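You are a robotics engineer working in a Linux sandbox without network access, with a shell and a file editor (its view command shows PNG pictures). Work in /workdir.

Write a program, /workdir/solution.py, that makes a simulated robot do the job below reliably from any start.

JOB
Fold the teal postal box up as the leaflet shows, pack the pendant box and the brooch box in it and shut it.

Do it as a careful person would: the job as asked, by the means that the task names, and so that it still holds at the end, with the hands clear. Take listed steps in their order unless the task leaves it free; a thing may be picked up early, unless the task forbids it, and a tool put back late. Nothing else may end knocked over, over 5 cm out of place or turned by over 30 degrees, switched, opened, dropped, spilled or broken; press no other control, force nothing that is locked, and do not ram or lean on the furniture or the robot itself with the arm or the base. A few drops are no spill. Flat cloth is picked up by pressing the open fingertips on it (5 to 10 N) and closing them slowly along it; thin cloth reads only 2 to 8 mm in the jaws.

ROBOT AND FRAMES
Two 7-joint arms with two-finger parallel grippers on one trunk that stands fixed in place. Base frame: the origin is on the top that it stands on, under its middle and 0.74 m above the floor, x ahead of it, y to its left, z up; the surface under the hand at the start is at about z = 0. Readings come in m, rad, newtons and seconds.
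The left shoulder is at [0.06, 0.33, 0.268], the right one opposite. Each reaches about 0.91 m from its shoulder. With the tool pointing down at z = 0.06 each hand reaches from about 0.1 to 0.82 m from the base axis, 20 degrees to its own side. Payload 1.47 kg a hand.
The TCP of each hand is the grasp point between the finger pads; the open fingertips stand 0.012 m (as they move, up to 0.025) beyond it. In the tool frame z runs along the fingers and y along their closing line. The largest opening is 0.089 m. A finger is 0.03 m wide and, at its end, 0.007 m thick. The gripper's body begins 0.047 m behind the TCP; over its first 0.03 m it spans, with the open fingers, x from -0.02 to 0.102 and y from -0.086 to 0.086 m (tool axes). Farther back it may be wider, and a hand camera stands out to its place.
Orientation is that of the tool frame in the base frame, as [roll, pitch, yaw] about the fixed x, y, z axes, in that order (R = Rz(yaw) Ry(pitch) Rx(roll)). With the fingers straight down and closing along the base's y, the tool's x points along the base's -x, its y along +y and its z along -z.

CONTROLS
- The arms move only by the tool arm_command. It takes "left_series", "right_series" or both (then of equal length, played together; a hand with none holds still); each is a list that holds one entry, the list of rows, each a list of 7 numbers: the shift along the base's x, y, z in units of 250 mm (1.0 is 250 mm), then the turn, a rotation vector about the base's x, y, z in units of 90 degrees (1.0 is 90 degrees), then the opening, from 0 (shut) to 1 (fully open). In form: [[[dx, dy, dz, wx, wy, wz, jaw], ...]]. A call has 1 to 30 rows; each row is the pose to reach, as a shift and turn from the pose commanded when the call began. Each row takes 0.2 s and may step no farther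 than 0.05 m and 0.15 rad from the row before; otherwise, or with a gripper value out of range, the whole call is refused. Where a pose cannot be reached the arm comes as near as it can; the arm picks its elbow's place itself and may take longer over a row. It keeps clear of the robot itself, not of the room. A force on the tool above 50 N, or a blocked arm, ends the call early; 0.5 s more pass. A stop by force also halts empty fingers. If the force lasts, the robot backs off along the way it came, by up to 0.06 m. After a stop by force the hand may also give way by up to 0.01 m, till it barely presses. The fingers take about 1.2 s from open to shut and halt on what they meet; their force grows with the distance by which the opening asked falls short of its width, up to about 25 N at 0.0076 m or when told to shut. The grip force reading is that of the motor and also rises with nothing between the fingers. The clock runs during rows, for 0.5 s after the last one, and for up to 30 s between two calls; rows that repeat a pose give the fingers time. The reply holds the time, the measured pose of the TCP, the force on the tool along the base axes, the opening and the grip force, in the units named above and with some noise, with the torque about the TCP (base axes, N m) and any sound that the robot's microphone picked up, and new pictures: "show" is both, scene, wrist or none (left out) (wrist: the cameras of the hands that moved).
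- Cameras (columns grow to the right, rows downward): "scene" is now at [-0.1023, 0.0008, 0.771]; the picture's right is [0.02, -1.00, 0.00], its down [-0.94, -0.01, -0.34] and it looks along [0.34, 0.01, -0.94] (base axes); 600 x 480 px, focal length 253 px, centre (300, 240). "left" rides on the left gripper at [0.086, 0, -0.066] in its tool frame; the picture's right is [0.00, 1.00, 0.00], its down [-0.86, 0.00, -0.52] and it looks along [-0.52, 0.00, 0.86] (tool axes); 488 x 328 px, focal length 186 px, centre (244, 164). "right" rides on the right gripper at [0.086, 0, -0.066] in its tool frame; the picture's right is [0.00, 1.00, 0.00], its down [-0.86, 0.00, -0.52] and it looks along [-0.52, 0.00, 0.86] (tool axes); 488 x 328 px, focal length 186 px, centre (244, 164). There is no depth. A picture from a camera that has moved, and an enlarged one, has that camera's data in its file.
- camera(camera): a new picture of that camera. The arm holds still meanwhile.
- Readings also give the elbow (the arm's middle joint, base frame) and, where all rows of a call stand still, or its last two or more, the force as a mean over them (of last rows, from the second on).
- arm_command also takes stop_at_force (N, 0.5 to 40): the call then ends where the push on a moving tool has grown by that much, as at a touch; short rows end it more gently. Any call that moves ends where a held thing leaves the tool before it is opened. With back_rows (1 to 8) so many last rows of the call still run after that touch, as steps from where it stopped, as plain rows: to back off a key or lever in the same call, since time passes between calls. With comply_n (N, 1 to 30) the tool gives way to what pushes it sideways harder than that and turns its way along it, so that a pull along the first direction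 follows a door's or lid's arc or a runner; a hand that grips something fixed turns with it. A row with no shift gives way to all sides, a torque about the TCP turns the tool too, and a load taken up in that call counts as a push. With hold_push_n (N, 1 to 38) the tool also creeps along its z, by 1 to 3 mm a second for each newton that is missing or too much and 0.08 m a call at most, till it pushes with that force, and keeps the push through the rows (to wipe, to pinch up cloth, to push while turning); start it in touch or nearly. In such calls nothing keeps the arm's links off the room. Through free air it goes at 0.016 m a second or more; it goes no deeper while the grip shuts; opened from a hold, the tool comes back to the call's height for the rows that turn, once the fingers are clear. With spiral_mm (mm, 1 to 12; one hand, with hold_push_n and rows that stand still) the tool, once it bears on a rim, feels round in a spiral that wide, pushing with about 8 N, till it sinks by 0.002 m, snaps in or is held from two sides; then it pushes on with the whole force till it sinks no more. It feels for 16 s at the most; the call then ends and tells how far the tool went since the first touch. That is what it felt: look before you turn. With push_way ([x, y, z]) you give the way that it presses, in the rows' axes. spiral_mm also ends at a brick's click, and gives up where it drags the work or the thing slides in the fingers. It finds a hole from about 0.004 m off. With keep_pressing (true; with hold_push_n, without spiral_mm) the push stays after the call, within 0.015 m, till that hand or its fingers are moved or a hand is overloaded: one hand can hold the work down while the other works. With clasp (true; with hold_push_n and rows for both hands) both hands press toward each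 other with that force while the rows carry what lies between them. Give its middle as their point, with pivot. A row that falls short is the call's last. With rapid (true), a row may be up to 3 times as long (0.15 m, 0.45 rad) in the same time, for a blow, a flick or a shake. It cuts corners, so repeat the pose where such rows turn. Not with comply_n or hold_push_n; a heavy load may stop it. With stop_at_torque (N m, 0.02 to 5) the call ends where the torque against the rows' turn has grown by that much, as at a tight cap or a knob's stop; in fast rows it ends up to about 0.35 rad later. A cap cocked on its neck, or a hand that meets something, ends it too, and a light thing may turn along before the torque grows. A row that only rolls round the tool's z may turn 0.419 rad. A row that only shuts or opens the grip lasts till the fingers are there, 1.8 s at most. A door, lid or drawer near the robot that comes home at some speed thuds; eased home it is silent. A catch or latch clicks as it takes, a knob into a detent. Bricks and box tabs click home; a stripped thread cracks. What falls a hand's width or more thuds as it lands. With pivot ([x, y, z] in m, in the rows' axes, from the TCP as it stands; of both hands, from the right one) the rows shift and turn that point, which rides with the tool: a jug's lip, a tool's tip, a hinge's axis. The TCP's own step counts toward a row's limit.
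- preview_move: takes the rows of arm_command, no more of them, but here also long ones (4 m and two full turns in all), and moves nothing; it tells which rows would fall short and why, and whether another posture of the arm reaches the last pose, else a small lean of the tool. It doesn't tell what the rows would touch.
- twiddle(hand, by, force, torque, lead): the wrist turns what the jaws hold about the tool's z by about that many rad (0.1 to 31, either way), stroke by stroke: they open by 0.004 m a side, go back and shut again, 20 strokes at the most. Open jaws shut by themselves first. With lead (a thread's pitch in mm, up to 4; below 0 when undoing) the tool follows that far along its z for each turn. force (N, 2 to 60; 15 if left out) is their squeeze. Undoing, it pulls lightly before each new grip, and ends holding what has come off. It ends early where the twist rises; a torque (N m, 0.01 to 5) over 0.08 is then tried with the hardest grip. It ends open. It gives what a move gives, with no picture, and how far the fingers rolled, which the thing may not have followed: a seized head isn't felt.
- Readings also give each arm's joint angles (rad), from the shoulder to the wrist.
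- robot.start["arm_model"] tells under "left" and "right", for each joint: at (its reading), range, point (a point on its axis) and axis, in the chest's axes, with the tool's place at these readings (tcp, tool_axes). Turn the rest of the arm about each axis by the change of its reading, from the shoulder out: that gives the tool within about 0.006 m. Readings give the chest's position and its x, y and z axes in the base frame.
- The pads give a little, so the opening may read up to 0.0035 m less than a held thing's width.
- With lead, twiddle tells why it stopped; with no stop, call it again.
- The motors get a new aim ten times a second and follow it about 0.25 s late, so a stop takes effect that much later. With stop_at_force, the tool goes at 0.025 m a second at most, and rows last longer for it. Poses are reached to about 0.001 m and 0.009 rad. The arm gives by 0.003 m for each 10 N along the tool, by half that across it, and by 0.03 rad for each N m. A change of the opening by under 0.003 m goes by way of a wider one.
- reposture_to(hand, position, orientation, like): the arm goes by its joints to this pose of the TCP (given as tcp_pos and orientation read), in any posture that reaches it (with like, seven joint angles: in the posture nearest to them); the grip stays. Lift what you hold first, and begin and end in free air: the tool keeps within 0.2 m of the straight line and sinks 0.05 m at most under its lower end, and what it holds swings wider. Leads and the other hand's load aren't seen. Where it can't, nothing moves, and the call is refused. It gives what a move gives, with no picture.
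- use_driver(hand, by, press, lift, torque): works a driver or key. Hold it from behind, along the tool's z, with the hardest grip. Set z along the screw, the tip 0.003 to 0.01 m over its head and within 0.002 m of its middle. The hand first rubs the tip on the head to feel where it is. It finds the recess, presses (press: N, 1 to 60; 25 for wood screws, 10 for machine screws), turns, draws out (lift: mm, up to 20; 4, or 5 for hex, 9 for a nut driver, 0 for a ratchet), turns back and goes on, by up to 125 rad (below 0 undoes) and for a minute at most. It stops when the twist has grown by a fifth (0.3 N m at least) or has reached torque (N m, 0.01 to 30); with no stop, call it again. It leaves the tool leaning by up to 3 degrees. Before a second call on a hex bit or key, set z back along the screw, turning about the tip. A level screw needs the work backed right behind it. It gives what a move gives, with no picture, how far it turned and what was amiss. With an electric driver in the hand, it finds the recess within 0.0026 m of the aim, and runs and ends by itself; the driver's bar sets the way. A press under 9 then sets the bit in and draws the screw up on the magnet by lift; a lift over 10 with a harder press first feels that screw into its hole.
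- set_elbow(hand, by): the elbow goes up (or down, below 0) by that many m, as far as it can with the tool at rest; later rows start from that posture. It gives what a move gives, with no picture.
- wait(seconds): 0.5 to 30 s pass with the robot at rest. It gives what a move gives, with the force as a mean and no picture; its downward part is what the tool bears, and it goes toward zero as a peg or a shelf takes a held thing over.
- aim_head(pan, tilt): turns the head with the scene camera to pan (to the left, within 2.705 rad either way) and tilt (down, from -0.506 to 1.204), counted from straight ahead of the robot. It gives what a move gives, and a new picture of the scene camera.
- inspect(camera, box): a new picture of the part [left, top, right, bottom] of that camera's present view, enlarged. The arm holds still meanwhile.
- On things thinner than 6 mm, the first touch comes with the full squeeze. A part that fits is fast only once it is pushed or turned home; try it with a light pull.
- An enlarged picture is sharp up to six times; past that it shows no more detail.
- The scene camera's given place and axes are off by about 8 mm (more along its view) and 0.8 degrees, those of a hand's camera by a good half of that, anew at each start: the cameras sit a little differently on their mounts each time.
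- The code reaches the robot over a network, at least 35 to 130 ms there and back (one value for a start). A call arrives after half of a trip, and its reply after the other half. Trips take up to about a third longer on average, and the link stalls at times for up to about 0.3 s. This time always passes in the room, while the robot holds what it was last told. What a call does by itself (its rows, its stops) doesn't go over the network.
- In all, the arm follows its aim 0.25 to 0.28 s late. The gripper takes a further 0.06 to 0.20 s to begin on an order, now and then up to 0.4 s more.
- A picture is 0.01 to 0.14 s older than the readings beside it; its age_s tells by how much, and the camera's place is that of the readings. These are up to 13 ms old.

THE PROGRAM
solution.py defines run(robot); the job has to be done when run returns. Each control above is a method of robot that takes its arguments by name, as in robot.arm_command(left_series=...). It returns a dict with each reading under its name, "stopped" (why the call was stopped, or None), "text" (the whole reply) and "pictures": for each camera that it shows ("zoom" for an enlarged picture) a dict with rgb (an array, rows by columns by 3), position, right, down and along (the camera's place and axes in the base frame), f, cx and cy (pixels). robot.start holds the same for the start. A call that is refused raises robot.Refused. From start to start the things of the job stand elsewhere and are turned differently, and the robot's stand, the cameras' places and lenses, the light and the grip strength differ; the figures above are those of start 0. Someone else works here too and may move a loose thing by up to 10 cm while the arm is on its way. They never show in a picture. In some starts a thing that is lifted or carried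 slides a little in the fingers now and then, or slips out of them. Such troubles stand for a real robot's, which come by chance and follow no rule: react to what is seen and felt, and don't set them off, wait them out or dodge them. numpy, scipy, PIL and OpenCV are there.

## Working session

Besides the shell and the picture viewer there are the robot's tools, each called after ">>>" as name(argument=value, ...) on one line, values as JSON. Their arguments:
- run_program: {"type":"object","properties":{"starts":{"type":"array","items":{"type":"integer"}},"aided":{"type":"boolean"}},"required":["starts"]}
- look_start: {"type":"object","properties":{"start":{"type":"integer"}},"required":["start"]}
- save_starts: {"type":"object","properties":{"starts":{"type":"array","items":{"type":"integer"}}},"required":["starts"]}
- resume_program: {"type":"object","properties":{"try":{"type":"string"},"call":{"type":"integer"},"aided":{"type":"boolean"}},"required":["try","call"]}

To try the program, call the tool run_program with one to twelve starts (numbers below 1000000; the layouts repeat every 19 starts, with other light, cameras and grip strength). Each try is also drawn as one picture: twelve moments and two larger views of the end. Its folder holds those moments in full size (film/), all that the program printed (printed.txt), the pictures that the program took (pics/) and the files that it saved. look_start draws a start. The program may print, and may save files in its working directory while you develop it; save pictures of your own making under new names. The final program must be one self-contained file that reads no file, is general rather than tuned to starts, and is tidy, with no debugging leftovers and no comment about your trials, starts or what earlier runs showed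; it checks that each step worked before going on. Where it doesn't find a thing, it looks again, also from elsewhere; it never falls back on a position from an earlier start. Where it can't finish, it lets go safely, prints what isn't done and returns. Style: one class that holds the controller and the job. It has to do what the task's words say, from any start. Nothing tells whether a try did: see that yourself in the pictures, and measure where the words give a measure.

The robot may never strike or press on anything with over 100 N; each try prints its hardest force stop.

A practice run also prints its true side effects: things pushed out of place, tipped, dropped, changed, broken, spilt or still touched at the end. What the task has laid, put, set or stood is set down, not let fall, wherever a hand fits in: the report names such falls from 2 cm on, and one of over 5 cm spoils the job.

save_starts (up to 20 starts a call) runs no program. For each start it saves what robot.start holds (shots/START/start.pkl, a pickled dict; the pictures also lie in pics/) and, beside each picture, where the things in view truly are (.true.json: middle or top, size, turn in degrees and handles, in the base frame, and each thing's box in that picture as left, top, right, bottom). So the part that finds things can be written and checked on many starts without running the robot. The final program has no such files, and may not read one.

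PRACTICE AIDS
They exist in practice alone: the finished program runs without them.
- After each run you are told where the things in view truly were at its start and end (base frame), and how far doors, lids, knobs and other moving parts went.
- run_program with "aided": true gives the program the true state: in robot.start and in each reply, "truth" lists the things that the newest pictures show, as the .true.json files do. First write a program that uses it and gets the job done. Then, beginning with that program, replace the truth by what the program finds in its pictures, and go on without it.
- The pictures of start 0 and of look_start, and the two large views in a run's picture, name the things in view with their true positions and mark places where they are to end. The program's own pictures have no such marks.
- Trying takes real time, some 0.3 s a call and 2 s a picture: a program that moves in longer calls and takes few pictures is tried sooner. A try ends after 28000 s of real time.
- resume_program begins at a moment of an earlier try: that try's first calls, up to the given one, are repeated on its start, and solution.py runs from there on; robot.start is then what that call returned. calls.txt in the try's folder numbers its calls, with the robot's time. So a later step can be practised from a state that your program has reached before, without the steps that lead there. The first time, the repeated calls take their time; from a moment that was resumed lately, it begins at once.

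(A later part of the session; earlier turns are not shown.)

```bash
cd /workdir; cat src/a_head.py src/b_class.py src/c_arms.py
```

```text
"""Fold the teal postal box, pack the pendant box and the brooch box in it and shut it.

Lengths are in mm and angles in degrees; only joint angles are in rad. The box frame has its
origin under the middle of the box's floor, with u to the right, v toward the lid and z up. A
pose on the table is (x, y, yaw). A way point gives the middle between the fingertips, the
tool's axes and the opening.
"""
import itertools
import re
from collections import Counter, namedtuple
from functools import partial

import cv2
import numpy as np
from scipy import ndimage, optimize, sparse
from scipy.sparse.csgraph import dijkstra
from scipy.spatial import cKDTree
from scipy.spatial.transform import Rotation

HANDS = ('left', 'right')
OTHER = {'left': 'right', 'right': 'left'}
SIDE = {'left': -1, 'right': 1}
OPEN = 89.0
UP = np.array([0.0, 0.0, 1.0])

TABLE = (1200, 800)
LEAFLET = (420, 193, 265, 134)  # width, depth, height, run of the sloping sheet
ITEMS = {'pendant box': (52, 78, 18), 'brooch box': (50, 50, 18)}
CARD = 3.0
MAST_SLANT = -0.275
BOX = 'postal box'
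STYLES = ((0, 0), (0.7, 0), (-0.7, 0))

Way = namedtuple('Way', 'tip axes opening')
Panel = namedtuple('Panel', 'parent hinge outward outline')
Solid = namedtuple('Solid', 'planes cut edges rim points')
View = namedtuple('View', 'camera position axes f centre shape colours hidden')
Option = namedtuple('Option', 'hold path act')
Task = namedtuple('Task', 'name options shapes done')
Fit = namedtuple('Fit', 'quality pose shape')
Plan = namedtuple('Plan', 'option hand postures balls')


def cos(angle):
    return np.cos(np.radians(angle))


def sin(angle):
    return np.sin(np.radians(angle))


def ray(angle):
    return np.stack([cos(angle), sin(angle)], -1)


def turn(vector):
    """The rotation matrix of a rotation vector in degrees."""
    return Rotation.from_rotvec(np.radians(vector)).as_matrix()


def turn_between(first, second):
    """The rotation vector, in degrees, that takes the first axes to the second."""
    return np.degrees(Rotation.from_matrix(second @ np.swapaxes(first, -1, -2)).as_rotvec())


def spin(yaw):
    return turn(np.multiply.outer(yaw, UP))


def wrap(angle, period=360):
    return (angle + period / 2) % period - period / 2


def tool(camera, toward=0, lean=0):
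    """Tool axes: fingers down, the hand camera at a bearing, the top leaning toward another."""
    return turn(lean * np.r_[ray(toward + 90), 0]) @ spin(camera) @ np.diag([1.0, -1.0, -1.0])


def way(point, axes, opening, corner=(0, 0)):
    """The way point that puts a corner (tool x, y) of the fingertips' plane on a point."""
    return Way(np.asarray(point, float) - axes[:, :2] @ corner, axes, opening)


def touching(point, normal, axes, opening):
    """The way point at which the fingertips touch a face at a point."""
    corners = np.array([(x, y * (opening / 2 + 6.5)) for x in (-15, 15) for y in (-1, 1)])
    heights = corners @ (normal @ axes[:, :2])
    weights = np.exp((heights.min() - heights) / 0.3)
    return way(point, axes, opening, weights @ corners / weights.sum())


def raised(point, height):
    return point._replace(tip=point.tip * [1, 1, 0] + height * UP)


def lifted(point, height):
    return point._replace(tip=point.tip + np.multiply.outer(height, UP))


def place(points, pose):
    """Points of a thing in the base frame, for one pose or an array of them."""
    pose = np.asarray(pose, float)
    return points @ np.swapaxes(spin(pose[..., 2]), -1, -2) + (pose * [1, 1, 0])[..., None, :]


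def local(points, pose):
    return (points - [pose[0], pose[1], 0]) @ spin(pose[2])


def placed(point, pose):
    return Way(place(point.tip[None], pose)[..., 0, :], spin(pose[..., 2]) @ point.axes,
               point.opening)


def between(first, second, share):
    return Way(first.tip + share * (second.tip - first.tip),
               turn(share * turn_between(first.axes, second.axes)) @ first.axes,
               first.opening + share * (second.opening - first.opening))


def spaced(path, step, swing):
    """A path with way points put in, so that none is over a step or a swing from the last."""
    points = [path[0]]
    for first, second in zip(path, path[1:]):
        count = int(max(np.linalg.norm(second.tip - first.tip) / step,
                        np.linalg.norm(turn_between(first.axes, second.axes)) / swing) - 1e-6) + 1
        points += [between(first, second, (i + 1) / count) for i in range(count)]
    return points


def pose_change(first, second):
    return np.concatenate([(second - first)[..., :2], wrap(second - first)[..., 2:]], -1)


def pose_distance(first, second):
    return np.linalg.norm(pose_change(first, second) * [1, 1, 3], axis=-1)


def finger_reach(opening):
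    """How far the fingertips stand beyond the TCP; they swing on 55 mm links."""
    return np.sqrt(55 ** 2 - (opening / 2 - 9.035) ** 2) - 30.04


def block_distance(points, middle, half):
    beyond = np.abs(points - middle) - half
    return np.linalg.norm(np.maximum(beyond, 0), axis=-1) + np.minimum(beyond.max(-1), 0)


def gap(first, second):
    """The least gap between two sets of balls (x, y, z, radius)."""
    first, second = np.float32(first), np.swapaxes(np.float32(second), -1, -2)
    squares = ((first[..., :3] ** 2).sum(-1, keepdims=True) - 2 * first[..., :3] @ second[..., :3, :]
               + (second[..., :3, :] ** 2).sum(-2, keepdims=True))
    return ((np.sqrt(np.abs(squares)) - second[..., 3:, :]).min(-1) - first[..., 3]).min(-1)


def thinned(points, cell):
    """One of the points from each cell of a grid, the outermost."""
    points = points[np.argsort(-np.linalg.norm(points, axis=1))]
    return points[np.sort(np.unique(points // cell, axis=0, return_index=True)[1])]


def as_balls(points):
    return np.concatenate([points, np.zeros_like(points[..., :1])], -1)


def blank():
    """The panels of the flat blank, each with the crease that joins it to its parent."""
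    def mirrored(half):
        return half + [(-u, v) for u, v in half[::-1]]

    panels = {
        'floor': Panel(None, (0, 64), 270, mirrored([(86.5, -64), (86.5, 64)])),
        'front wall': Panel('floor', (0, -64), 270, mirrored([(87.5, -64), (87.5, -109.2)])),
        'wall top': Panel('front wall', (0, -109.2), 270,
                          mirrored([(86, -109.2), (86, -115.7)])),
        'inner wall': Panel('wall top', (0, -115.7), 270,
                            mirrored([(83.5, -115.7), (81, -158.5)])),
        'back wall': Panel('floor', (0, 64), 90, mirrored([(86, 64), (86, 109.3)])),
        'lid': Panel('back wall', (0, 109.3), 90, mirrored([(82, 109.3), (82, 227)])),
        'flap': Panel('lid', (0, 227), 90, mirrored([(76, 227), (65.5, 264)]))}
    for name, s in SIDE.items():
        side, outward = f'{name} side', 90 - 90 * s
        panels[side] = Panel('floor', (86.5 * s, 0), outward, [
            (u * s, v) for u, v in [(86.5, -61), (131, -61), (131, 61), (86.5, 61)]])
        for ear, t, tip in (('front', -1, 119), ('back', 1, 113)):
            panels[f'{name} {ear} ear'] = Panel(side, (109 * s, 61 * t), 180 - 90 * t, [
                (u * s, v * t) for u, v in
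                [(89.5, 61), (129.5, 61), (129.5, tip - 20), (120.5, tip), (89.5, tip)]])
        panels[f'{name} wing'] = Panel('lid', (82 * s, 181), outward, [
            (u * s, v) for u, v in
            [(82, 115), (94, 120), (104, 130), (118.5, 156), (118.5, 206), (82, 220)]])
    return panels


def solid(outline, height, creases=()):
    """A convex prism: its planes, which of them show cut card, and samples of its shape."""
    corners = np.array(outline, float)
    planes, cut, edges, rim = [(0, 0, 1, height), (0, 0, -1, 0)], [False, False], [], []
    for first, second in zip(corners, np.roll(corners, -1, 0)):
        length = np.linalg.norm(second - first)
        along = (second - first) / length
        normal = np.array([along[1], -along[0]])
        normal *= np.sign(normal @ (first - corners.mean(0)))
        planes.append((*normal, 0, normal @ first))
        cut.append(bool(creases) and not any(
            np.abs((np.array([first, second]) - hinge) @ ray(outward)).max() < 0.1
            for hinge, outward in creases))
        count = int(length / 4) + 1
        edges += [(*(first + along * length * (i + 0.5) / count), z, *along, 0)
                  for i in range(count) for z in (0, height)]
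        rim += [(*point, height)
                for point in np.linspace(first, second, int(length / 40) + 1, endpoint=False)]
    low, high = corners.min(0), corners.max(0)
    grid = np.array(list(itertools.product(
        *(np.linspace(a + 1, b - 1, int((b - a) / 18) + 2) for a, b in zip(low, high)), [height])))
    planes = np.array(planes, float)
    inside = (grid @ planes[:, :3].T <= planes[:, 3]).all(1)
    return Solid(planes, np.array(cut), np.array(edges), np.array(rim), grid[inside])


PANELS = blank()
SOLIDS = {name: solid(panel.outline, CARD, [(other.hinge, other.outward)
                                            for other in PANELS.values()
                                            if other is panel or other.parent == name])
          for name, panel in PANELS.items()}
SOLIDS.update({name: solid([(a / 2, b / 2), (-a / 2, b / 2), (-a / 2, -b / 2), (a / 2, -b / 2)], c)
               for name, (a, b, c) in ITEMS.items()})


class Setback(Exception):
    """A step didn't go as planned."""


class BoxFolder:
    """The controller of both arms, and the job."""

    def __init__(self, robot):
        self.robot = robot
        self.reading = robot.start
        self.arms = {hand: self.read_arm(hand) for hand in HANDS}
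        self.aim = {hand: self.measured(hand) for hand in HANDS}
        self.mounts = {camera: np.zeros(6) for camera in ('scene', *HANDS)}
        self.greys = {camera: (np.zeros(2), 120) for camera in self.mounts}
        self.table = np.array([100.0, 0.0, 90.0])
        self.edge_heights = np.zeros(4)
        self.leaflet = None
        self.poses = dict.fromkeys([BOX, *ITEMS])
        self.folds = dict.fromkeys([*PANELS, 'reared'], 0.0)
        self.barred = {hand: [] for hand in HANDS}
        self.bad_places = []
        self.stops = {hand: self.free_postures(hand) for hand in HANDS}

    @property
    def pose(self):
        return self.poses[BOX]

    def joints(self, hand):
        return np.array([self.reading[f'{hand}_joint angles']])

    def measured(self, hand):
        axes = Rotation.from_euler('xyz', self.reading[f'{hand}_orientation']).as_matrix()
        opening = np.clip(self.reading[f'{hand}_gripper_width'] * 1000, 0, OPEN)
        tcp = np.array(self.reading[f'{hand}_tcp_pos']) * 1000
        return Way(tcp + axes[:, 2] * finger_reach(opening), axes, opening)

    def tip(self, hand):
        return local(self.measured(hand).tip, self.pose)

    def force(self, hand):
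        return self.reading[f'{hand}_force'] @ spin(self.pose[2])

    # Arms and clearances

    def read_arm(self, hand):
        model, chest = self.robot.start['arm_model'][hand], self.robot.start['chest position']
        points = (np.array(model['point']) + chest) * 1000
        axes = np.array(model['axis'])
        axes /= np.linalg.norm(axes, axis=1, keepdims=True)
        twists = np.zeros((7, 4, 4))
        twists[:, :3, :3] = np.cross(np.eye(3), axes[:, None])
        twists[:, :3, 3] = np.cross(points, axes)
        end = np.eye(4)
        end[:3, :3] = Rotation.from_matrix(np.transpose(model['tool_axes'])).as_matrix()
        end[:3, 3] = (np.array(model['tcp']) + chest) * 1000
        return {'points': points, 'axes': axes, 'twists': twists, 'end': end,
                'at': np.array(model['at']), 'range': np.array(model['range'])}

    def links(self, hand, joints):
        """Points and directions of the joints' axes, the TCP and the tool's axes."""
        arm, frame, points, axes = self.arms[hand], np.eye(4), [], []
        for i, twist in enumerate(arm['twists']):
            angle = (joints[:, i] - arm['at'][i])[:, None, None]
            frame = frame @ (np.eye(4) + np.sin(angle) * twist
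                             + (1 - np.cos(angle)) * (twist @ twist))
            points.append(frame[:, :3, :3] @ arm['points'][i] + frame[:, :3, 3])
            axes.append(frame[:, :3, :3] @ arm['axes'][i])
        frame = frame @ arm['end']
        return np.stack(points, 1), np.stack(axes, 1), frame[:, :3, 3], frame[:, :3, :3]

    def follow(self, hand, joints, point, rounds=3, free=np.ones(7)):
        """Joint angles at a way point, by least joint motion, as the robot itself moves."""
        tcp = point.tip - point.axes[..., 2] * finger_reach(point.opening)
        for done in range(rounds + 1):
            points, axes, at, now = self.links(hand, joints)
            miss = np.c_[(tcp - at) / 1000, np.radians(turn_between(now, point.axes))]
            if done == rounds or np.abs(miss).max() < 3e-4:
                break
            rates = np.concatenate([np.cross(axes, at[:, None] - points) / 1000, axes], 2)
            rates *= free[:, None]
            square = np.swapaxes(rates, 1, 2) @ rates + 1e-5 * np.eye(6)
            step = (rates @ np.linalg.solve(square, miss[..., None]))[..., 0]
            joints = joints + step * np.minimum(1, 0.4 / np.abs(step).max(1, keepdims=True))
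        return joints, np.abs(miss).max(1) < 4e-3

    def posture(self, hand, point, style=(0, 0)):
        """Joint angles at a way point; style is the elbow's swivel and the forearm's roll."""
        tip, axes = np.reshape(point.tip, (-1, 3)), np.reshape(point.axes, (-1, 3, 3))
        out = tip - 270 * axes[:, :, 2] - self.arms[hand]['points'][0]
        bearing = np.arctan2(out[:, 1], out[:, 0])
        far = np.hypot(out[:, 0], out[:, 1])
        joints = np.zeros((len(tip), 7))
        joints[:, 0] = SIDE[hand] * bearing - style[0]
        joints[:, 1] = np.interp(far, (200, 700), (-0.4, 0.8))
        joints[:, 2], joints[:, 4] = style
        joints[:, 3] = np.interp(far, (200, 700), (2.9, 1.4))
        joints[:, 5] = np.interp(far, (200, 700), (0.6, 1.0))
        camera = np.arctan2(axes[:, 1, 0], axes[:, 0, 0])
        joints[:, 6] = SIDE[hand] * (bearing - camera) + style[1]
        joints, found = self.follow(hand, joints, Way(tip, axes, point.opening), 12,
                                    np.arange(7) != 2)
        joints[:, ::2] = wrap(joints[:, ::2], 2 * np.pi)
        return joints, found

    def joint_room(self, hand, joints):
        """What is left, in rad, before a joint limit, a stretched elbow or a barred posture."""
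        low, high = self.arms[hand]['range'].T
        room = np.minimum(joints - low, high - joints)
        room[..., 3] = 2 * np.minimum(room[..., 3], joints[..., 3] - 0.82)
        return np.min([room.min(-1), *(np.abs(joints - barred).max(-1) - 0.15
                                       for barred in self.barred[hand])], 0)

    @staticmethod
    def hand_balls(point):
        """Balls that fill the gripper; the first four are the fingers."""
        half, back = point.opening / 2, finger_reach(point.opening)
        balls = [(0, s * (half + 4), -z, 15) for z in (12, 34) for s in (-1, 1)]
        balls += [(0, s * (half + 24), -54, 18) for s in (-1, 1)]
        balls += [(0, s * (half / 2 + 32), -back - 55, 20) for s in (-1, 1)]
        balls += [(x, y, z - back, r) for x, y, z, r in (
            (1, -24, -73, 28), (1, 24, -73, 28), (1, -22, -102, 30), (1, 22, -102, 30),
            (0, 0, -132, 42), (0, 0, -172, 42), (0, 0, -212, 43), (0, 0, -254, 44),
            (-42, 0, -93, 21), (-42, 0, -110, 21), (88, 0, -83, 27), (54, 0, -108, 20))]
        balls = np.array(balls, float)
        middles = balls[:, :3] @ np.swapaxes(point.axes, -1, -2) + point.tip[..., None, :]
        return np.concatenate([middles, balls[:, 3:] + 0 * middles[..., :1]], -1)

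    @staticmethod
    def arm_balls(hand, points, axes):
        """Seventeen balls that fill the arm; the first five are its foot and shoulder."""
        shoulder, upper, elbow, wrist = (points[:, i] for i in (1, 2, 3, 4))
        hump, along = -SIDE[hand] * axes, SIDE[hand] * axes[:, 4]
        balls = [(shoulder - UP * z, r) for z, r in ((245, 62), (170, 52), (90, 54), (0, 58))]
        balls += [(shoulder - 85 * hump[:, 1], 56),
                  (0.7 * shoulder + 0.3 * upper - 75 * hump[:, 1], 58),
                  (0.5 * shoulder + 0.5 * upper - 25 * hump[:, 1], 58), (0.2 * shoulder + 0.8 * upper, 52),
                  (elbow, 56), (elbow + 75 * hump[:, 3], 60),
                  (wrist - 270 * along + 35 * hump[:, 3], 58)]
        balls += [(wrist - d * along, 46) for d in (210, 160, 110)]
        balls += [(wrist - 60 * along + 35 * hump[:, 5], 44), (wrist + 55 * hump[:, 5], 42),
                  (wrist, 42)]
        return np.stack([np.c_[middle, np.full(len(points), r)] for middle, r in balls], 1)

    def balls(self, hand, joints, opening):
        """Balls that fill an arm and its gripper, for each set of joint angles."""
        points, axes, tcp, now = self.links(hand, joints)
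        point = Way(tcp + now[..., 2] * finger_reach(opening), now, opening)
        return np.concatenate([self.arm_balls(hand, points, axes), self.hand_balls(point)], 1)

    def balls_now(self, hand):
        return self.balls(hand, self.joints(hand), self.measured(hand).opening)[0]

    def leaflet_distance(self, points):
        width, depth, height, run = LEAFLET
        a, b, z = np.moveaxis(local(points, self.leaflet), -1, 0)
        front = (z * run - b * height) / np.hypot(run, height)
        beyond = np.stack([np.abs(a) - width / 2, np.max([front, b - depth, z - height], 0)])
        return np.linalg.norm(np.maximum(beyond, 0), axis=0) + np.minimum(beyond.max(0), 0)

    def beyond_edges(self, points):
        """How far points lie beyond the table's four edges."""
        a, b, _ = np.moveaxis(local(points, self.table), -1, 0)
        return np.stack([a, b, -a, -b], -1) - np.tile(TABLE, 2) / 2

    def room(self, balls, ignore=()):
        """The gap between balls and the walls, the leaflet, the mast and the small boxes."""
        points = balls[..., :3]
        x, y, z = np.moveaxis(points, -1, 0)
        over_edges = np.maximum(-self.beyond_edges(points), z[..., None] - self.edge_heights)
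        mast = np.min([np.hypot(x - MAST_SLANT * np.maximum(z - 120, 0), y) - 22,
                       np.maximum(np.hypot(x, y) - 52, z - 100),
                       block_distance(points, (-20, 0, 105), (92, 26, 17))], 0)
        flat = z + balls[..., 3] < CARD + 1  # flat card slides under the mast's foot
        distances = [over_edges.min(-1) - 8, np.where(flat, np.inf, mast)]
        if self.leaflet is not None:
            distances.append(self.leaflet_distance(points) - 6)
        distances += [block_distance(local(points, self.poses[item]), 0, np.divide(size, (2, 2, 1)))
                      for item, size in ITEMS.items()
                      if item not in ignore and self.poses[item] is not None]
        return (np.min(distances, 0) - balls[..., 3]).min(-1)

    def foot(self, hand):
        return np.array([(*self.arms[hand]['points'][0, :2], z, r)
                         for z, r in ((5, 68), (60, 54), (120, 52), (180, 54), (268, 58))])

    def clearance(self, hand, balls, ignore=()):
        """The gap between an arm and all that stands still, but for the postal box."""
        wrist_down, above_fingers = balls[..., 14:, :], balls[..., 21:, :]
        return np.min([self.room(balls[..., 4:, :], ignore),
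                       gap(wrist_down, balls[..., :7, :]) - 12,
                       gap(balls[..., 7:, :], self.foot(OTHER[hand])) - 25,
                       (above_fingers[..., 2] - above_fingers[..., 3]).min(-1) + 15], 0)

    def box_room(self, points, poses, ignore=()):
        """The gap between points of a box and all else, the table's rim included."""
        balls = as_balls(place(points, poses))
        lying = np.where(points[:, 2] < 8, -self.beyond_edges(balls[..., :3]).max(-1), np.inf)
        feet = np.r_[self.foot('left'), self.foot('right')]
        return np.min([self.room(balls, [*ignore, *self.contents()]), gap(balls, feet),
                       lying.min(-1)], 0)
```

```bash
cd /workdir; cat src/d_shape.py src/e_vision.py
```

```text
    # The shapes of the things

    def frames(self, thing, pose, folds=None):
        """The axes and origin, in the base frame, of each rigid part of a thing."""
        whole = spin(pose[2]), np.array([pose[0], pose[1], 0.0])
        if thing != BOX:
            on_floor = self.pose is not None and (abs(local(whole[1], self.pose)) < 64).all()
            return {thing: (whole[0], whole[1] + on_floor * CARD * UP)}
        folds = {**self.folds, **(folds or {})}
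        folds['floor'] = folds['back wall'] * folds['reared']
        frames = {}
        for name, panel in PANELS.items():
            axes, origin = frames.get(panel.parent, whole)
            bent = axes @ turn(folds[name] * np.r_[ray(panel.outward - 90), 0])
            frames[name] = bent, origin + (axes - bent) @ [*panel.hinge, CARD / 2]
        return frames

    def surface(self, thing, pose=(0, 0, 0), folds=None):
        return np.concatenate([SOLIDS[name].points @ axes.T + origin
                               for name, (axes, origin) in self.frames(thing, pose, folds).items()])

    def rim(self, thing, folds=None):
        """Points along the edges of a thing's parts, in its own frame, corners included."""
        return np.concatenate([SOLIDS[name].rim @ axes.T + origin for name, (axes, origin)
                               in self.frames(thing, np.zeros(3), folds).items()])

    def contents(self):
        """The small boxes that lie in the postal box, clear of where its wings and flap go."""
        return [item for item in ITEMS
                if self.poses[item] is not None and self.folds['inner wall'] > 60
                and (np.abs(local(self.surface(item, self.poses[item]), self.pose)[:, :2])
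                     < (76, 48)).all()]

    def note(self, thing, pose):
        """Note a thing's new pose; what is packed goes along with the postal box."""
        for item in self.contents() if thing == BOX else ():
            x, y, yaw = self.poses[item]
            self.poses[item] = (place(local(np.array([(x, y, 0)]), self.pose), pose)[0]
                                + (yaw + pose[2] - self.pose[2]) * UP)
        self.poses[thing] = pose

    @staticmethod
    def shows_face(frames, eye, rays):
        """Which rays first meet a coloured face, rather than a cut edge or nothing."""
        depth, face = np.full(len(rays), np.inf), np.zeros(len(rays), bool)
        for name, (axes, origin) in frames.items():
            planes = SOLIDS[name].planes
            normals = planes[:, :3] @ axes.T
            rate = rays @ normals.T + 1e-12
            reach = (planes[:, 3] - normals @ (eye - origin)) / rate
            entries = np.where(rate < 0, reach, -np.inf)
            entry = entries.max(1)
            hit = (entry > 0) & (entry < np.minimum(depth, np.where(rate > 0, reach, np.inf).min(1)))
            depth[hit] = entry[hit]
            face[hit] = ~SOLIDS[name].cut[entries[hit].argmax(1)]
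        return face

    # Vision

    def eye(self, view, mount=None):
        """A camera's place and axes, corrected for the way it sits on its mount."""
        mount = self.mounts[view.camera] if mount is None else mount
        return view.position + mount[3:] @ view.axes, turn(mount[:3]) @ view.axes

    def project(self, view, points, mount=None):
        position, axes = self.eye(view, mount)
        seen = (points - position) @ axes.T
        return view.centre + view.f * seen[..., :2] / np.maximum(seen[..., 2:], 1e-3)

    def rays(self, view, pixels=None):
        if pixels is None:
            pixels = np.stack(np.indices(view.shape)[::-1], -1)
        flat = (pixels - view.centre) / view.f
        rays = np.concatenate([flat, np.ones_like(flat[..., :1])], -1) @ self.eye(view)[1]
        return rays / np.linalg.norm(rays, axis=-1, keepdims=True)

    def on_table(self, view):
        """Which pixels look toward the table top."""
        position, rays = self.eye(view)[0], self.rays(view)
        ground = position - rays * position[2] / np.minimum(rays[..., 2:], -1e-3)
        return self.beyond_edges(ground).max(-1) < -10

    @staticmethod
    def sample(image, pixels, outside=0):
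        flat = np.clip(pixels, -1e4, 1e4).reshape(-1, 2)
        return ndimage.map_coordinates(image, flat.T[::-1], np.float32, order=1, cval=outside
                                       ).reshape(pixels.shape[:-1])

    def see(self, camera, picture=None):
        """A picture as maps of the colours that matter, and of what the robot hides."""
        picture = picture or self.call('camera', camera=camera)['pictures'][camera]
        view = View(camera, np.array(picture['position']) * 1000,
                    np.array([picture[axis] for axis in ('right', 'down', 'along')]),
                    picture['f'], np.array([picture['cx'], picture['cy']]) - 0.5,
                    picture['rgb'].shape[:2], None, None)
        position, rays = self.eye(view)[0], self.rays(view).astype(np.float32)
        balls = [ball for hand in HANDS for ball in self.balls_now(hand)]
        balls += [(MAST_SLANT * z, 0, 120 + z, 22) for z in range(0, 560, 20)]
        balls += [(x, 0, 105, 33) for x in range(-95, 60, 25)] + [(0, 0, 5, 56)]
        hidden = np.zeros(view.shape, bool)
        for *middle, radius in balls:
            middle = np.float32(middle - position)
            if middle @ middle > (radius + 15) ** 2:
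                hidden |= rays @ middle > np.sqrt(middle @ middle - (radius + 2) ** 2)

        rgb = cv2.GaussianBlur(picture['rgb'].astype(np.float32), (0, 0), 0.7) + 6
        tint = np.log(rgb[..., [0, 2]] / rgb[..., 1:2])
        plain = (np.abs(tint).max(-1) < 0.2) & ~hidden & (rgb.max(-1) < 255)
        top = plain & self.on_table(view)
        if top.sum() > 2000:
            self.greys[camera] = np.median(tint[top], 0), np.median(rgb[top, 1])
        grey, brightness = self.greys[camera]
        red, blue = np.moveaxis(tint - grey, -1, 0)
        dark = (rgb.max(-1) < 0.3 * brightness) & (np.maximum(abs(red), abs(blue)) < 0.2)
        hidden |= ndimage.binary_dilation(ndimage.binary_opening(dark, iterations=2), iterations=3)
        soft_red, soft_blue = (cv2.GaussianBlur(part, (0, 0), 1.2) for part in (red, blue))
        pale = (np.abs(soft_red - 0.02) < 0.07) & (rgb.max(-1) < 258)
        glare = np.clip((rgb[..., :2].min(-1) - max(212, brightness + 20)) / 28, 0, 1)
        cream = np.clip((-blue - 0.04) / 0.13, 0, 1) * (np.abs(red - 0.03) < 0.16)
        colours = {
            BOX: np.clip((blue - red - 2 * np.abs(blue)) / 0.5 - 0.05, 0, 1),
            'pendant box': np.maximum(cream, glare),
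            'brooch box': np.clip(np.minimum(red / 0.28, blue / 0.36), 0, 1),
            'grey': pale & (np.abs(soft_blue) < 0.035),
            'beige': pale & (np.abs(soft_blue + 0.1) < 0.055),
            'green': (soft_red < -0.12) & (soft_blue < -0.15),
            'wood': (soft_red > 0.12) & (soft_blue < -0.2)}
        return view._replace(colours={k: v.astype(np.float32) for k, v in colours.items()},
                             hidden=hidden)

    def covered(self, view, points, grow):
        """The pixels of the convex shape spanned by some points."""
        mask = np.zeros(view.shape, np.uint8)
        pixels = self.project(view, points)
        pixels = pixels[np.abs(pixels).max(1) < 1e4]
        if len(pixels) > 2:
            cv2.fillConvexPoly(mask, cv2.convexHull(pixels.round().astype(np.int32)), 1)
        return cv2.dilate(mask, np.ones((2 * grow + 1,) * 2)) > 0

    @staticmethod
    def leaflet_points(border=None):
        """Points all over the leaflet's sheet, or along a line that far outside its edge."""
        width, _, height, run = LEAFLET
        a, b = np.meshgrid(np.linspace(-1, 1, 21), np.linspace(-1, 1, 15))
        length = np.hypot(run, height)
        if border is not None:
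            rim = np.maximum(abs(a), abs(b)) == 1
            a, b = a[rim] * (1 + 2 * border / width), b[rim] * (1 + 2 * border / length)
        return np.stack([a * width, (b + 1) * run, (b + 1) * height], -1).reshape(-1, 3) / 2

    def masked(self, view, thing):
        """The view with the other known things hidden too."""
        hidden = view.hidden.copy()
        if self.leaflet is not None:
            hidden |= self.covered(view, place(self.leaflet_points(), self.leaflet), 2)
        for item in ITEMS:
            if item != thing and self.poses[item] is not None:
                hidden |= self.covered(view, self.surface(item, self.poses[item]), 2)
        if thing != BOX and self.pose is not None:
            for name, (axes, origin) in self.frames(BOX, self.pose).items():
                points = SOLIDS[name].edges[:, :3] @ axes.T + origin
                if points[:, 2].max() > 15:
                    hidden |= self.covered(view, points, 1)
        return view._replace(hidden=hidden)

    def search(self, evidence, points, middle, spans, steps, signs=1):
        """The pose that puts points on the best evidence in the views, and how good that is."""
        best, spans, steps = np.array(middle, float), np.array(spans), np.array(steps, float)
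        for level in range(3):
            poses = best + np.array(list(itertools.product(
                *(step * np.arange(-(span // step), span // step + 1)
                  for span, step in zip(spans, steps)))))
            few = points[::max(1, len(points) * len(poses) // 3_000_000)]
            scores, areas = np.zeros((2, len(poses)))
            for view, image in evidence:
                distance = np.linalg.norm(view.position - [best[0], best[1], 0])
                image = cv2.GaussianBlur(np.float32(image), (0, 0),
                                         0.5 + 0.4 * steps[0] * view.f / distance)
                pixels = self.project(view, place(few, poses))
                spread = np.clip(pixels, 0, view.shape[::-1])
                spread -= spread.mean(1, keepdims=True)
                area = np.sqrt(np.abs(np.linalg.det(np.swapaxes(spread, 1, 2) @ spread)))
                scores += area * (self.sample(image, pixels) * signs).mean(1)
                areas += area
            best, spans, steps = poses[scores.argmax()], 1.4 * steps, steps / 3
        return best, scores.max() / (areas[scores.argmax()] + 1e-9)

    def find_table(self, views):
        """The table top, and how high whatever stands beyond each of its edges."""
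        cell, half = 8, 150
        ground = np.dstack([*(np.indices((2 * half + 1,) * 2)[::-1] - half) * cell,
                            np.zeros((2 * half + 1,) * 2)])
        seen = {colour: np.max([self.sample(view.colours[colour] * ~view.hidden,
                                            self.project(view, ground)) for view in views], 0)
                for colour in ('grey', 'beige', 'green', 'wood')}
        evidence = seen['grey'] - 0.7 * seen['beige'] - 2 * (seen['green'] + seen['wood'])
        fits = []
        for yaw in range(0, 180):
            twist = cv2.getRotationMatrix2D((half, half), yaw, 1)
            sums = cv2.blur(cv2.warpAffine(evidence, twist, evidence.shape),
                            (TABLE[0] // cell + 1, TABLE[1] // cell + 1),
                            borderType=cv2.BORDER_CONSTANT)
            _, score, _, spot = cv2.minMaxLoc(sums)
            fits.append((score, *(spin(yaw)[:2, :2] @ (np.array(spot) - half) * cell), yaw))
        self.table = np.array(max(fits)[1:])
        beyond = self.beyond_edges(ground)
        for edge in range(4):
            strip = (np.abs(beyond[..., edge] - 90) < 60) & (np.sort(beyond)[..., -2] < 0)
            wall, bench, drop = (seen[colour][strip].sum() for colour in ('beige', 'green', 'wood'))
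            self.edge_heights[edge] = -1000 if drop > max(wall, bench) else \
                250 if bench > wall else 3000

    def find_leaflet(self, views):
        evidence = []
        for view in views:
            sheet = np.maximum(view.colours['beige'], view.colours[BOX])
            image = np.where(self.on_table(view), sheet, view.colours[BOX])
            image -= view.colours['grey'] + view.colours['green'] + view.colours['wood']
            if self.pose is not None:
                image *= ~self.covered(view, self.surface(BOX, self.pose), 1)
            evidence.append((view, image * ~view.hidden))
        pose, score = self.search(evidence, self.leaflet_points(), self.table,
                                  (560, 560, 180), (35, 35, 12))
        rims = np.array([self.leaflet_points(-7), self.leaflet_points(7)])
        pose, _ = self.search(evidence, rims.reshape(-1, 3), pose, (42, 42, 10), (6, 6, 2),
                              np.repeat([1, -1], rims.shape[1]))
        self.leaflet = pose if score > 0.1 else None

    def guesses(self, thing, views):
        """Rough poses, anywhere on the table, at which a thing covers its colour in views."""
        evidence, blobs = [], []
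        points = self.surface(thing)
        for view in views:
            colour = view.colours[thing] * (self.on_table(view) | (thing == BOX))
            evidence.append((view, (2 * colour - 1) * ~view.hidden))
            solidly = ndimage.binary_opening(colour * ~view.hidden > 0.6, iterations=2)
            _, _, stats, middles = cv2.connectedComponentsWithStats(np.uint8(solidly))
            position = self.eye(view)[0]
            for area, line in zip(stats[1:, 4], self.rays(view, middles[1:])):
                reach = (points[:, 2].mean() - position[2]) / line[2]
                share = area * (reach / view.f) ** 2 / np.ptp(points[:, :2], axis=0).prod()
                blobs.append((abs(np.log(share)), position + reach * line))
        size = np.abs(points[:, :2]).max()
        fits = [self.search(evidence, points, (*middle[:2], yaw), (0.5 * size, 0.5 * size, 45),
                            (size / 14 + 2, size / 14 + 2, 9))
                for _, middle in sorted(blobs, key=lambda blob: blob[0])[:3]
                for yaw in range(0, 360, 90)]
        return [pose for pose, score in fits if score > 0.2]

    def outline(self, view, frames):
        """Samples of a thing's edges at which its colour should begin or end in a view."""
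        names = np.concatenate([[name] * len(SOLIDS[name].edges) for name in frames])
        edges = np.concatenate([SOLIDS[name].edges for name in frames])
        pixels = self.project(view, self.carried(frames, names, edges[:, :3]))
        along = self.project(view, self.carried(frames, names, edges[:, :3] + edges[:, 3:])) - pixels
        across = along[:, ::-1] * [1, -1] / (np.linalg.norm(along, axis=1, keepdims=True) + 1e-9)
        keep = np.flatnonzero(self.sample(view.hidden, pixels, 1) < 0.01)
        ahead, behind = (self.shows_face(frames, self.eye(view)[0],
                                         self.rays(view, pixels[keep] + s * across[keep]))
                         for s in (0.6, -0.6))
        across[keep[behind]] *= -1
        keep = keep[ahead != behind]
        return names[keep], edges[keep, :3], pixels[keep], across[keep]

    @staticmethod
    def carried(frames, names, points):
        moved = np.empty_like(points)
        for name, (axes, origin) in frames.items():
            mine = names == name
            moved[mine] = points[mine] @ axes.T + origin
        return moved

    def match(self, view, thing, pixels, inward, reach):
        """How far inward the colour really begins at each sample, and how sharply."""
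        shifts = np.arange(-reach - 2, reach + 2.1, 0.5)
        line = pixels[:, None] + shifts[:, None] * inward[:, None]
        profile = self.sample(view.colours[thing], line, np.nan)
        profile[self.sample(view.hidden, line) > 0] = np.nan
        rise, shifts = np.nan_to_num(profile[:, 4:] - profile[:, :-4]), shifts[2:-2]
        peak = (rise * np.exp(-0.5 * (shifts / reach) ** 2))[:, 2:-2].argmax(1) + 2
        weights = np.maximum(rise, 1e-6) ** 2 * (np.abs(shifts - shifts[peak, None]) < 1.6)
        return weights @ shifts / weights.sum(1), rise[np.arange(len(peak)), peak]

    def refine(self, thing, views, pose, shape=None, free=(), cameras=(), reaches=(14, 7, 3, 2),
               least=25):
        """Fit a thing's pose, its free creases and some cameras' mounts to the edges in views.

        The fit's quality is the share of the edges' samples that were met, of some at least.
        """
        shape = shape or self.folds
        start = np.r_[pose, [shape[name] for name in free], np.zeros(6 * len(cameras))]
        doubt = np.r_[15, 15, 8, [8] * len(free), np.tile([0.5] * 3 + [5] * 3, len(cameras))]
        values = start.copy()
        count = 3 + len(free)

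        def frames(values):
            return self.frames(thing, values[:3], {**shape, **dict(zip(free, values[3:count]))})

        def misses(values, samples):
            mounts, now = dict(zip(cameras, values[count:].reshape(-1, 6))), frames(values)
            return np.concatenate([
                ((self.project(view, self.carried(now, names, points), mounts.get(view.camera))
                  - targets) * inward).sum(1) for view, names, points, targets, inward in samples])

        for reach in reaches:
            samples, expected = [], 0
            self.mounts.update(zip(cameras, values[count:].reshape(-1, 6)))
            for view in views:
                names, points, pixels, inward = self.outline(view, frames(values))
                shift, rise = self.match(view, thing, pixels, inward, reach)
                met, expected = rise > 0.15, expected + len(names)
                samples.append((view, names[met], points[met],
                                (pixels + shift[:, None] * inward)[met], inward[met]))
            miss = misses(values, samples)
            rates = np.stack([(misses(values + step, samples) - miss) / step.sum()
                              for step in np.diag(doubt / 100)], 1)
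            step = np.zeros(len(values))
            for _ in range(8):
                weights = 0.25 / (1 + ((miss + rates @ step) * 4 / reach) ** 2)
                step = -np.linalg.solve((rates.T * weights) @ rates + np.diag(doubt ** -2.0),
                                        (rates.T * weights) @ miss + (values - start) / doubt ** 2)
            values = values + step
        self.mounts.update(zip(cameras, values[count:].reshape(-1, 6)))
        met = (np.abs(miss + rates @ step) < 1.2).sum()
        return Fit(met / max(expected, least), values[:3],
                   {**shape, **dict(zip(free, values[3:count]))})

    def support(self, views, pose, shape):
        """How well the views bear out the postal box in a pose and shape."""
        frames, total = self.frames(BOX, pose, shape), 0
        for view in views:
            _, _, pixels, inward = self.outline(view, frames)
            total += (np.minimum(self.match(view, BOX, pixels, inward, 1.5)[1], 0.4) - 0.15).sum()
        return total

    def fits(self, thing, views, pose, shapes):
        """A thing fitted from a pose: the box in its likeliest shape, on its floor and reared."""
        if thing != BOX:
            known = pose is self.poses[thing]
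            return [self.refine(thing, views, pose, least=25 if known else 65)]
        fits = []
        for reared in (0, 1) if shapes[-1]['back wall'] > 15 else (0,):
            some = [{**shape, 'reared': reared} for shape in shapes]
            near = self.refine(BOX, views, pose, some[-1]).pose
            shape = max(some, key=partial(self.support, views, near))
            free = [name for name in list(PANELS)[1:] if max(each[name] for each in some) > 3]
            fits.append(self.refine(BOX, views, near, shape, free, least=100))
        return fits

    def find(self, thing, views, shapes=(), anywhere=True):
        """Seek a thing where it was, else anywhere, and note what is found; whether it was."""
        views, shapes = [self.masked(view, thing) for view in views], shapes or [self.folds]
        fits = [Fit(0, None, None)]
        if self.poses[thing] is not None:
            fits += self.fits(thing, views, self.poses[thing], shapes)
        if anywhere and max(fit.quality for fit in fits) < 0.6:
            fits += [fit for pose in self.guesses(thing, views)
                     for fit in self.fits(thing, views, pose, shapes)]
        best = max(fits, key=lambda fit: fit.quality)
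        self.dev(thing, best)
        if best.quality > 0.5:
            self.note(thing, best.pose)
            self.folds = best.shape
        return best.quality > 0.5

    def check_on(self, item, view):
        """Seek a small box afresh if its place is in plain sight."""
        pixels = None if self.poses[item] is None else self.project(
            view, self.surface(item, self.poses[item]))
        if pixels is None or self.sample(self.masked(view, item).hidden, pixels, 1).mean() < 0.2:
            self.find(item, [view])
```

```bash
cd /workdir; cat src/f_motion.py src/g_plan.py
```

```text
    # Motion

    def call(self, control, **arguments):
        try:
            reply = getattr(self.robot, control)(**arguments)
        except self.robot.Refused as refusal:
            raise Setback(f'{control} was refused: {refusal}') from refusal
        if 'left_tcp_pos' in reply:
            self.reading = reply
        for hand, reason in re.findall(r'(left|right) hand (out of reach.*)', reply['text']):
            self.barred[hand].append(self.joints(hand)[0])
            reply['stopped'] = reason
        return reply

    def move(self, hand, path, step=40, swing=7, rest=0, holding=False, **options):
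        """Take a hand through way points in the base frame, by steps of a fifth of a second."""
        rows = spaced([self.aim[hand], *path], step, swing)[1:]
        rows += rows[-1:] * rest
        restarts = 0
        while rows:
            start = self.aim[hand]
            tcp = start.tip - start.axes[:, 2] * finger_reach(start.opening)
            opening, series = start.opening, []
            for row in rows[:30]:
                # The gripper makes small changes by way of a wide opening, so they are left out.
                left = abs(rows[-1].opening - row.opening)
                if abs(row.opening - opening) >= 3.6 and not 0.01 < left < 3.6:
                    opening = row.opening
                shift = row.tip - row.axes[:, 2] * finger_reach(opening) - tcp
                series.append([*shift / 250, *turn_between(start.axes, row.axes) / 90,
                               np.clip(opening / OPEN, 0, 1)])
            reply = self.call('arm_command', **{f'{hand}_series': [np.array(series).tolist()]},
                              **options)
            if not reply['stopped']:
                self.aim[hand] = rows[len(series) - 1]._replace(opening=opening)
                rows = rows[len(series):]
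                continue
            done = max(int((re.findall(r'row (\d+)', reply['stopped']) or [1])[0]) - 1, 0)
            helper, press = OTHER[hand], self.aim[OTHER[hand]]
            self.call('wait', seconds=0.6)
            self.aim = {each: self.measured(each) for each in HANDS}
            restarts += 1
            if holding or restarts > 3 or 'held thing' not in reply['stopped']:
                raise Setback(f'the {hand} hand was stopped: {reply["stopped"]}')
            # A stop relaxes both arms, so a hand that held the box down has to press anew.
            if press.tip[2] < self.aim[helper].tip[2] - 2 and self.force(helper)[2] < 10:
                self.move(helper, [press], 5)
            rows = spaced([self.aim[hand], rows[done]], 10, swing)[1:] + rows[done + 1:]

    def go(self, hand, path, *pace, **options):
        """Take a hand through way points in the box frame."""
        self.move(hand, [placed(point, self.pose) for point in path], *pace, **options)

    def set_jaws(self, hand, opening, rest=1):
        self.move(hand, [self.aim[hand]._replace(opening=opening)], rest=rest)

    def rise(self, hand, height):
        """Loosen the fingers and lift the hand straight up."""
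        loose = self.aim[hand]._replace(opening=np.clip(self.aim[hand].opening + 6, 25, OPEN))
        self.move(hand, [lifted(loose, 1), raised(loose, max(height, loose.tip[2]))], 25, rest=1)

    def free_postures(self, hand):
        """Postures in the air, to pass through or to wait in; the first ones are for resting."""
        grid = np.array(list(itertools.product(
            (0, -120, 120), (270, 360, 460), (330, 430, 220), (-10, 15, -35, 40, -60, 70, -85, 100))))
        camera, far, height, bearing = grid.T
        bearing = -SIDE[hand] * bearing
        tips = np.c_[self.arms[hand]['points'][0, :2] + far[:, None] * ray(bearing), height]
        joints, found = self.posture(hand, Way(tips, spin(bearing + camera) @ tool(0), OPEN))
        return joints[found & (self.joint_room(hand, joints) > 0.15)]

    def airspace(self, hand, joints, other):
        """The clearance of postures on the way, with the other arm's balls where they are."""
        balls = self.balls(hand, joints, self.aim[hand].opening)
        gaps = [self.clearance(hand, balls), gap(balls[:, 4:], other[4:]),
                (balls[:, 17:, 2] - balls[:, 17:, 3]).min(1) - 25]
        if self.pose is not None:
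            gaps.append(gap(balls[:, 14:], as_balls(self.surface(BOX, self.pose)[::2])))
        return np.min(gaps, 0)

    def route(self, hand, ends, other):
        """Postures that lead from one to another, each straight from the last; None if none do."""
        _, _, tcp, axes = self.links(hand, ends)
        above = [self.follow(hand, ends, Way(tcp + height * UP, axes, OPEN), 8)[0]
                 for height in (70, 150, 240)]
        stops = np.concatenate([ends, *above, self.stops[hand]])
        room = self.airspace(hand, stops, other)
        if room[1] < 0:
            return None
        limits = np.minimum(room - 3, 20)
        usable = np.flatnonzero((room > 22) & (self.joint_room(hand, stops) > 0.1)
                                | (np.arange(len(stops)) < 8))
        lengths = np.linalg.norm((stops[:, None] - stops) * [3, 3, 2, 2, 1, 1, 0.6], axis=-1)

        def clear(first, second):
            first, second = np.broadcast_arrays(first, second)
            shares = np.linspace(0, 1, int(lengths[first, second].max() * 4) + 3)
            joints = np.linspace(stops[first], stops[second], len(shares), axis=1)
            room = self.airspace(hand, joints.reshape(-1, 7), other).reshape(len(first), -1)
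            floor = np.minimum(np.minimum(limits[first], limits[second]), 20)
            return (room > np.maximum(floor, limits[:2].min())[:, None]).all(1)

        for pool in (usable[:2], usable[:8], usable):
            pairs = np.array(list(itertools.product(pool[clear(0, pool)], pool[clear(pool, 1)])))
            first, second = pairs.T
            pairs = pairs[np.argsort(lengths[0, first] + lengths[first, second]
                                     + lengths[second, 1], kind='stable')][:400]
            for some in np.array_split(pairs, len(pairs) // 25 + 1):
                good = some[clear(*some.T)]
                if len(good):
                    return stops[[i for i in dict.fromkeys(good[0]) if i > 1] + [1]]
        return None

    def swing_through(self, hand, postures):
        """Go by the joints, in hops short enough to keep to the planned way."""
        for goal in postures:
            start = self.joints(hand)[0]
            count = int(np.abs((goal - start) * [1, 1, 1, 1, 0.7, 0.7, 0.5]).max() / 0.8) + 1
            for joints in np.linspace(start, goal, count + 1)[1:]:
                _, _, (tcp,), (axes,) = self.links(hand, joints[None])
                reply = self.call('reposture_to', hand=hand, position=(tcp / 1000).tolist(),
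                                  orientation=Rotation.from_matrix(axes).as_euler('xyz').tolist(),
                                  like=joints.tolist())
                if reply['stopped']:
                    self.aim = {each: self.measured(each) for each in HANDS}
                    raise Setback(f'the {hand} arm was stopped: {reply["stopped"]}')
                opening = self.aim[hand].opening
                self.aim[hand] = Way(tcp + axes[:, 2] * finger_reach(opening), axes, opening)

    def travel(self, *legs):
        """Go to a series of (hand, posture), if the whole series is clear; whether it is."""
        now, routes = {hand: self.joints(hand) for hand in HANDS}, []
        for hand, goal in legs:
            other = self.balls(OTHER[hand], now[OTHER[hand]], self.aim[OTHER[hand]].opening)[0]
            routes.append(self.route(hand, np.r_[now[hand], [goal]], other))
            if routes[-1] is None:
                return False
            now[hand] = goal[None]
        for (hand, _), postures in zip(legs, routes):
            self.swing_through(hand, postures)
        return True

    def waiting_postures(self, hand, busy, wide):
        """A few postures, the nearest first, in which an arm keeps wide of the other's balls."""
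        stops = np.r_[self.joints(hand), self.stops[hand]]
        busy = busy[..., 4:, :].reshape(-1, 4)
        room = np.minimum(self.airspace(hand, stops, busy[:5]) + wide - 40,
                          gap(self.balls(hand, stops, OPEN)[:, 4:], busy))
        order = np.argsort(np.abs(stops - stops[0]).sum(1) + np.maximum(wide - room, 0))
        return stops[order[room[order] > 10][:30:6]]

    def rest(self, skip=0):
        """Draw the arms back, out of each other's way and of the scene camera's."""
        for hand in HANDS * 2:
            clear = self.airspace(hand, self.stops[hand], self.balls_now(OTHER[hand])) > 35
            for goal in self.stops[hand][clear][skip:][:2]:
                if np.abs(goal - self.joints(hand)).max() < 0.1 or self.travel((hand, goal)):
                    break

    def approach(self, goals, busy):
        """Bring the hands to postures, if they can; one without keeps clear of the busy balls."""
        def series():
            choices = [goals]
            for hand in set(HANDS) - set(goals):
                choices = [{**goals, hand: posture}
                           for posture in self.waiting_postures(hand, busy, 40)]
            for choice, order in itertools.product(choices, (HANDS, HANDS[::-1])):
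                yield [(hand, choice[hand]) for hand in order]
            for choice, first in itertools.product(choices[:1], goals):
                second = OTHER[first]
                ends = self.balls(first, np.r_[self.joints(first), [goals[first]]], OPEN)
                for aside in self.waiting_postures(second, ends, 120):
                    yield (second, aside), (first, choice[first]), (second, choice[second])

        if any(self.travel(*legs) for legs in series()):
            return True
        self.rest()
        return any(self.travel(*legs) for legs in series())

    # Planning

    def track(self, hand, points, style, ignore=()):
        """Follow way points, for many cases at once: first postures, balls and clearances."""
        first, reached = self.posture(hand, points[0], style)
        alive, joints = np.flatnonzero(reached), first[reached]
        balls = np.zeros((len(first), len(points), 37, 4), np.float32)
        room = np.full((len(first), len(points)), -np.inf)
        for i, point in enumerate(points):
            if not len(alive):
                break
            joints, found = self.follow(hand, joints, Way(point.tip[alive], point.axes[alive],
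                                                          point.opening))
            balls[alive, i] = self.balls(hand, joints, point.opening)
            room[alive, i] = np.minimum(self.clearance(hand, balls[alive, i], ignore),
                                        200 * (self.joint_room(hand, joints) - 0.06) * found)
            joints, alive = (part[room[alive, i] > 0] for part in (joints, alive))
        return first, balls, room

    def rate(self, task, poses, enough, hands=HANDS):
        """For each pose of the box, the clearance of the best way to do a task, and its plan."""
        sweep = np.stack([self.rim(BOX, shape) for shape in task.shapes])
        sweep = sweep[:, np.ptp(sweep, axis=0).max(1) > 1].reshape(-1, 3)
        limit = np.full(len(poses), enough)
        if len(sweep):
            limit = np.minimum(limit, self.box_room(thinned(sweep, 20), poses))
        packed, pace = self.contents(), (130, 30) if len(poses) > 1 else (40, 10)
        best, plans, tracks = np.zeros(len(poses)), [None] * len(poses), {}

        def tracked(hand, path, style):
            key = hand, id(path), style
            if key not in tracks:
                points = [placed(point, poses) for point in spaced(path, *pace)]
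                first, balls, room = self.track(hand, points, style, packed)
                low = [self.beyond_edges(point.tip).max(-1) for point in points
                       if point.tip[0, 2] < 4]
                tracks[key] = first, balls, np.min([room.min(1), *np.negative(low)], 0)
            return tracks[key]

        styles = [(work, hold) for work in STYLES for hold in STYLES if STYLES[0] in (work, hold)]
        for (style, hold_style), option, hand in itertools.product(styles, task.options, hands):
            if (best + 3 > limit).all() or not option.hold and hold_style != STYLES[0]:
                continue
            first, balls, room = tracked(hand, option.path, style)
            room, postures = np.minimum(room, limit), {hand: first}
            if option.hold and (room > best + 3).any():
                postures[OTHER[hand]], held, held_room = tracked(OTHER[hand], option.hold, hold_style)
                room = np.minimum(room, held_room)
                mine = np.flatnonzero(room > best + 3)
                one, two = balls[mine][:, :, None], held[mine][:, None]
                apart = np.minimum(gap(one[..., 4:17, :], two[..., 4:, :]),
                                   gap(one[..., 17:, :], two[..., 4:17, :]))
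                room[mine] = np.minimum(room[mine], apart.min((1, 2)))
            for i in np.flatnonzero(room > best + 3):
                best[i] = room[i]
                plans[i] = Plan(option, hand, {k: v[i] for k, v in postures.items()}, balls[i])
        return best, plans

    def carry_grips(self):
        """Ways to take hold of the box: by a side that stands, or else by pressing on it."""
        walls = [s for name, s in SIDE.items() if self.folds[f'{name} side'] > 60]
        axes, origin = self.frames(BOX, (0, 0, 0))['floor']
        if walls:
            return [way(origin + axes @ (87 * s, 0, 22), tool(camera), 36)
                    for s in walls for camera in (90, 270)]
        return [way((0, v, CARD), tool(camera), 70) for v in (-100, 30, 160)
                for camera in (0, 90, 180, 270)]

    def carry_map(self):
        """Poses that the box may take, with a graph of the carries and new grips between them."""
        counts, steps = np.array([41, 41, 36]), np.array([25, 25, 10])
        cells = np.stack(np.indices(counts), -1).reshape(-1, 3)
        poses = self.pose + (cells - counts // 2) * steps
        points = thinned(self.rim(BOX), 20)
        floor = min(12, self.box_room(points, self.pose) - 2)
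        keep = np.arange(len(poses))
        for few in (points[-1:], points[::12], points):
            room = self.box_room(few, poses[keep])
            keep, room = keep[room > floor], room[room > floor]
        poses, count = poses[keep], len(keep)
        torus = cKDTree(cells[keep], boxsize=[99, 99, counts[2]])
        first, second = torus.query_pairs(1.8, output_type='ndarray').T
        crowding = 1 + np.maximum(25 - room, 0) / 4
        lengths = pose_distance(poses[first], poses[second]) * (crowding[first] + crowding[second]) / 2
        grips = list(itertools.product(HANDS, self.carry_grips()))
        packed = self.contents()
        edges = []
        for layer, (hand, grip) in enumerate(grips, 1):
            joints, _, room = self.track(hand, [placed(point, poses) for point in
                                                (raised(grip, self.hover()), grip)], STYLES[0], packed)
            good = room.min(1) > 10
            linked = good[first] & good[second] & (np.abs(joints[first] - joints[second]).max(1) < 1)
            edges.append((first[linked] + layer * count, second[linked] + layer * count,
                          lengths[linked]))
            good = np.flatnonzero(good)
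            edges.append((good, good + layer * count, np.full(len(good), 120)))
        first, second, lengths = map(np.concatenate, zip(*edges))
        size = count * (len(grips) + 1)
        return poses, grips, sparse.csr_matrix((lengths, (first, second)), (size, size))

    def best_place(self, stages, poses, costs):
        """Which pose serves the most of the tasks to come, and the cheapest of those."""
        pool = np.flatnonzero(np.isfinite(costs) & np.all(
            [pose_distance(poses, pose) > 30 for pose in self.bad_places], 0))
        pool = pool[np.argsort(costs[pool])]
        pool = pool[np.unique((np.linspace(0, 1, 500) ** 2 * (len(pool) - 1)).astype(int))]
        shape, chosen, flat = dict(self.folds), None, len(self.carry_grips()) > 4
        for stage in stages:
            tasks = [task for task in (build(shape) for build in stage) if not task.done]
            if not tasks:
                continue
            rooms = np.array([self.rate(task, poses[pool], 18)[0] for task in tasks])
            served = (rooms >= (15 if chosen is not None else min(15, max(rooms.max(), 8)))).sum(0)
            if not served.any():
                break
            pool = pool[served >= (1 if flat else served.max())]
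            chosen = pool[0]
            if flat or served.max() < len(tasks):
                break
            for task in tasks:
                shape = {name: angle if task.shapes[-1][name] == task.shapes[0][name]
                         else task.shapes[-1][name] for name, angle in shape.items()}
        if chosen is None:
            self.forget_setbacks()
            raise Setback('there is no place where the next step can be done')
        return chosen
```

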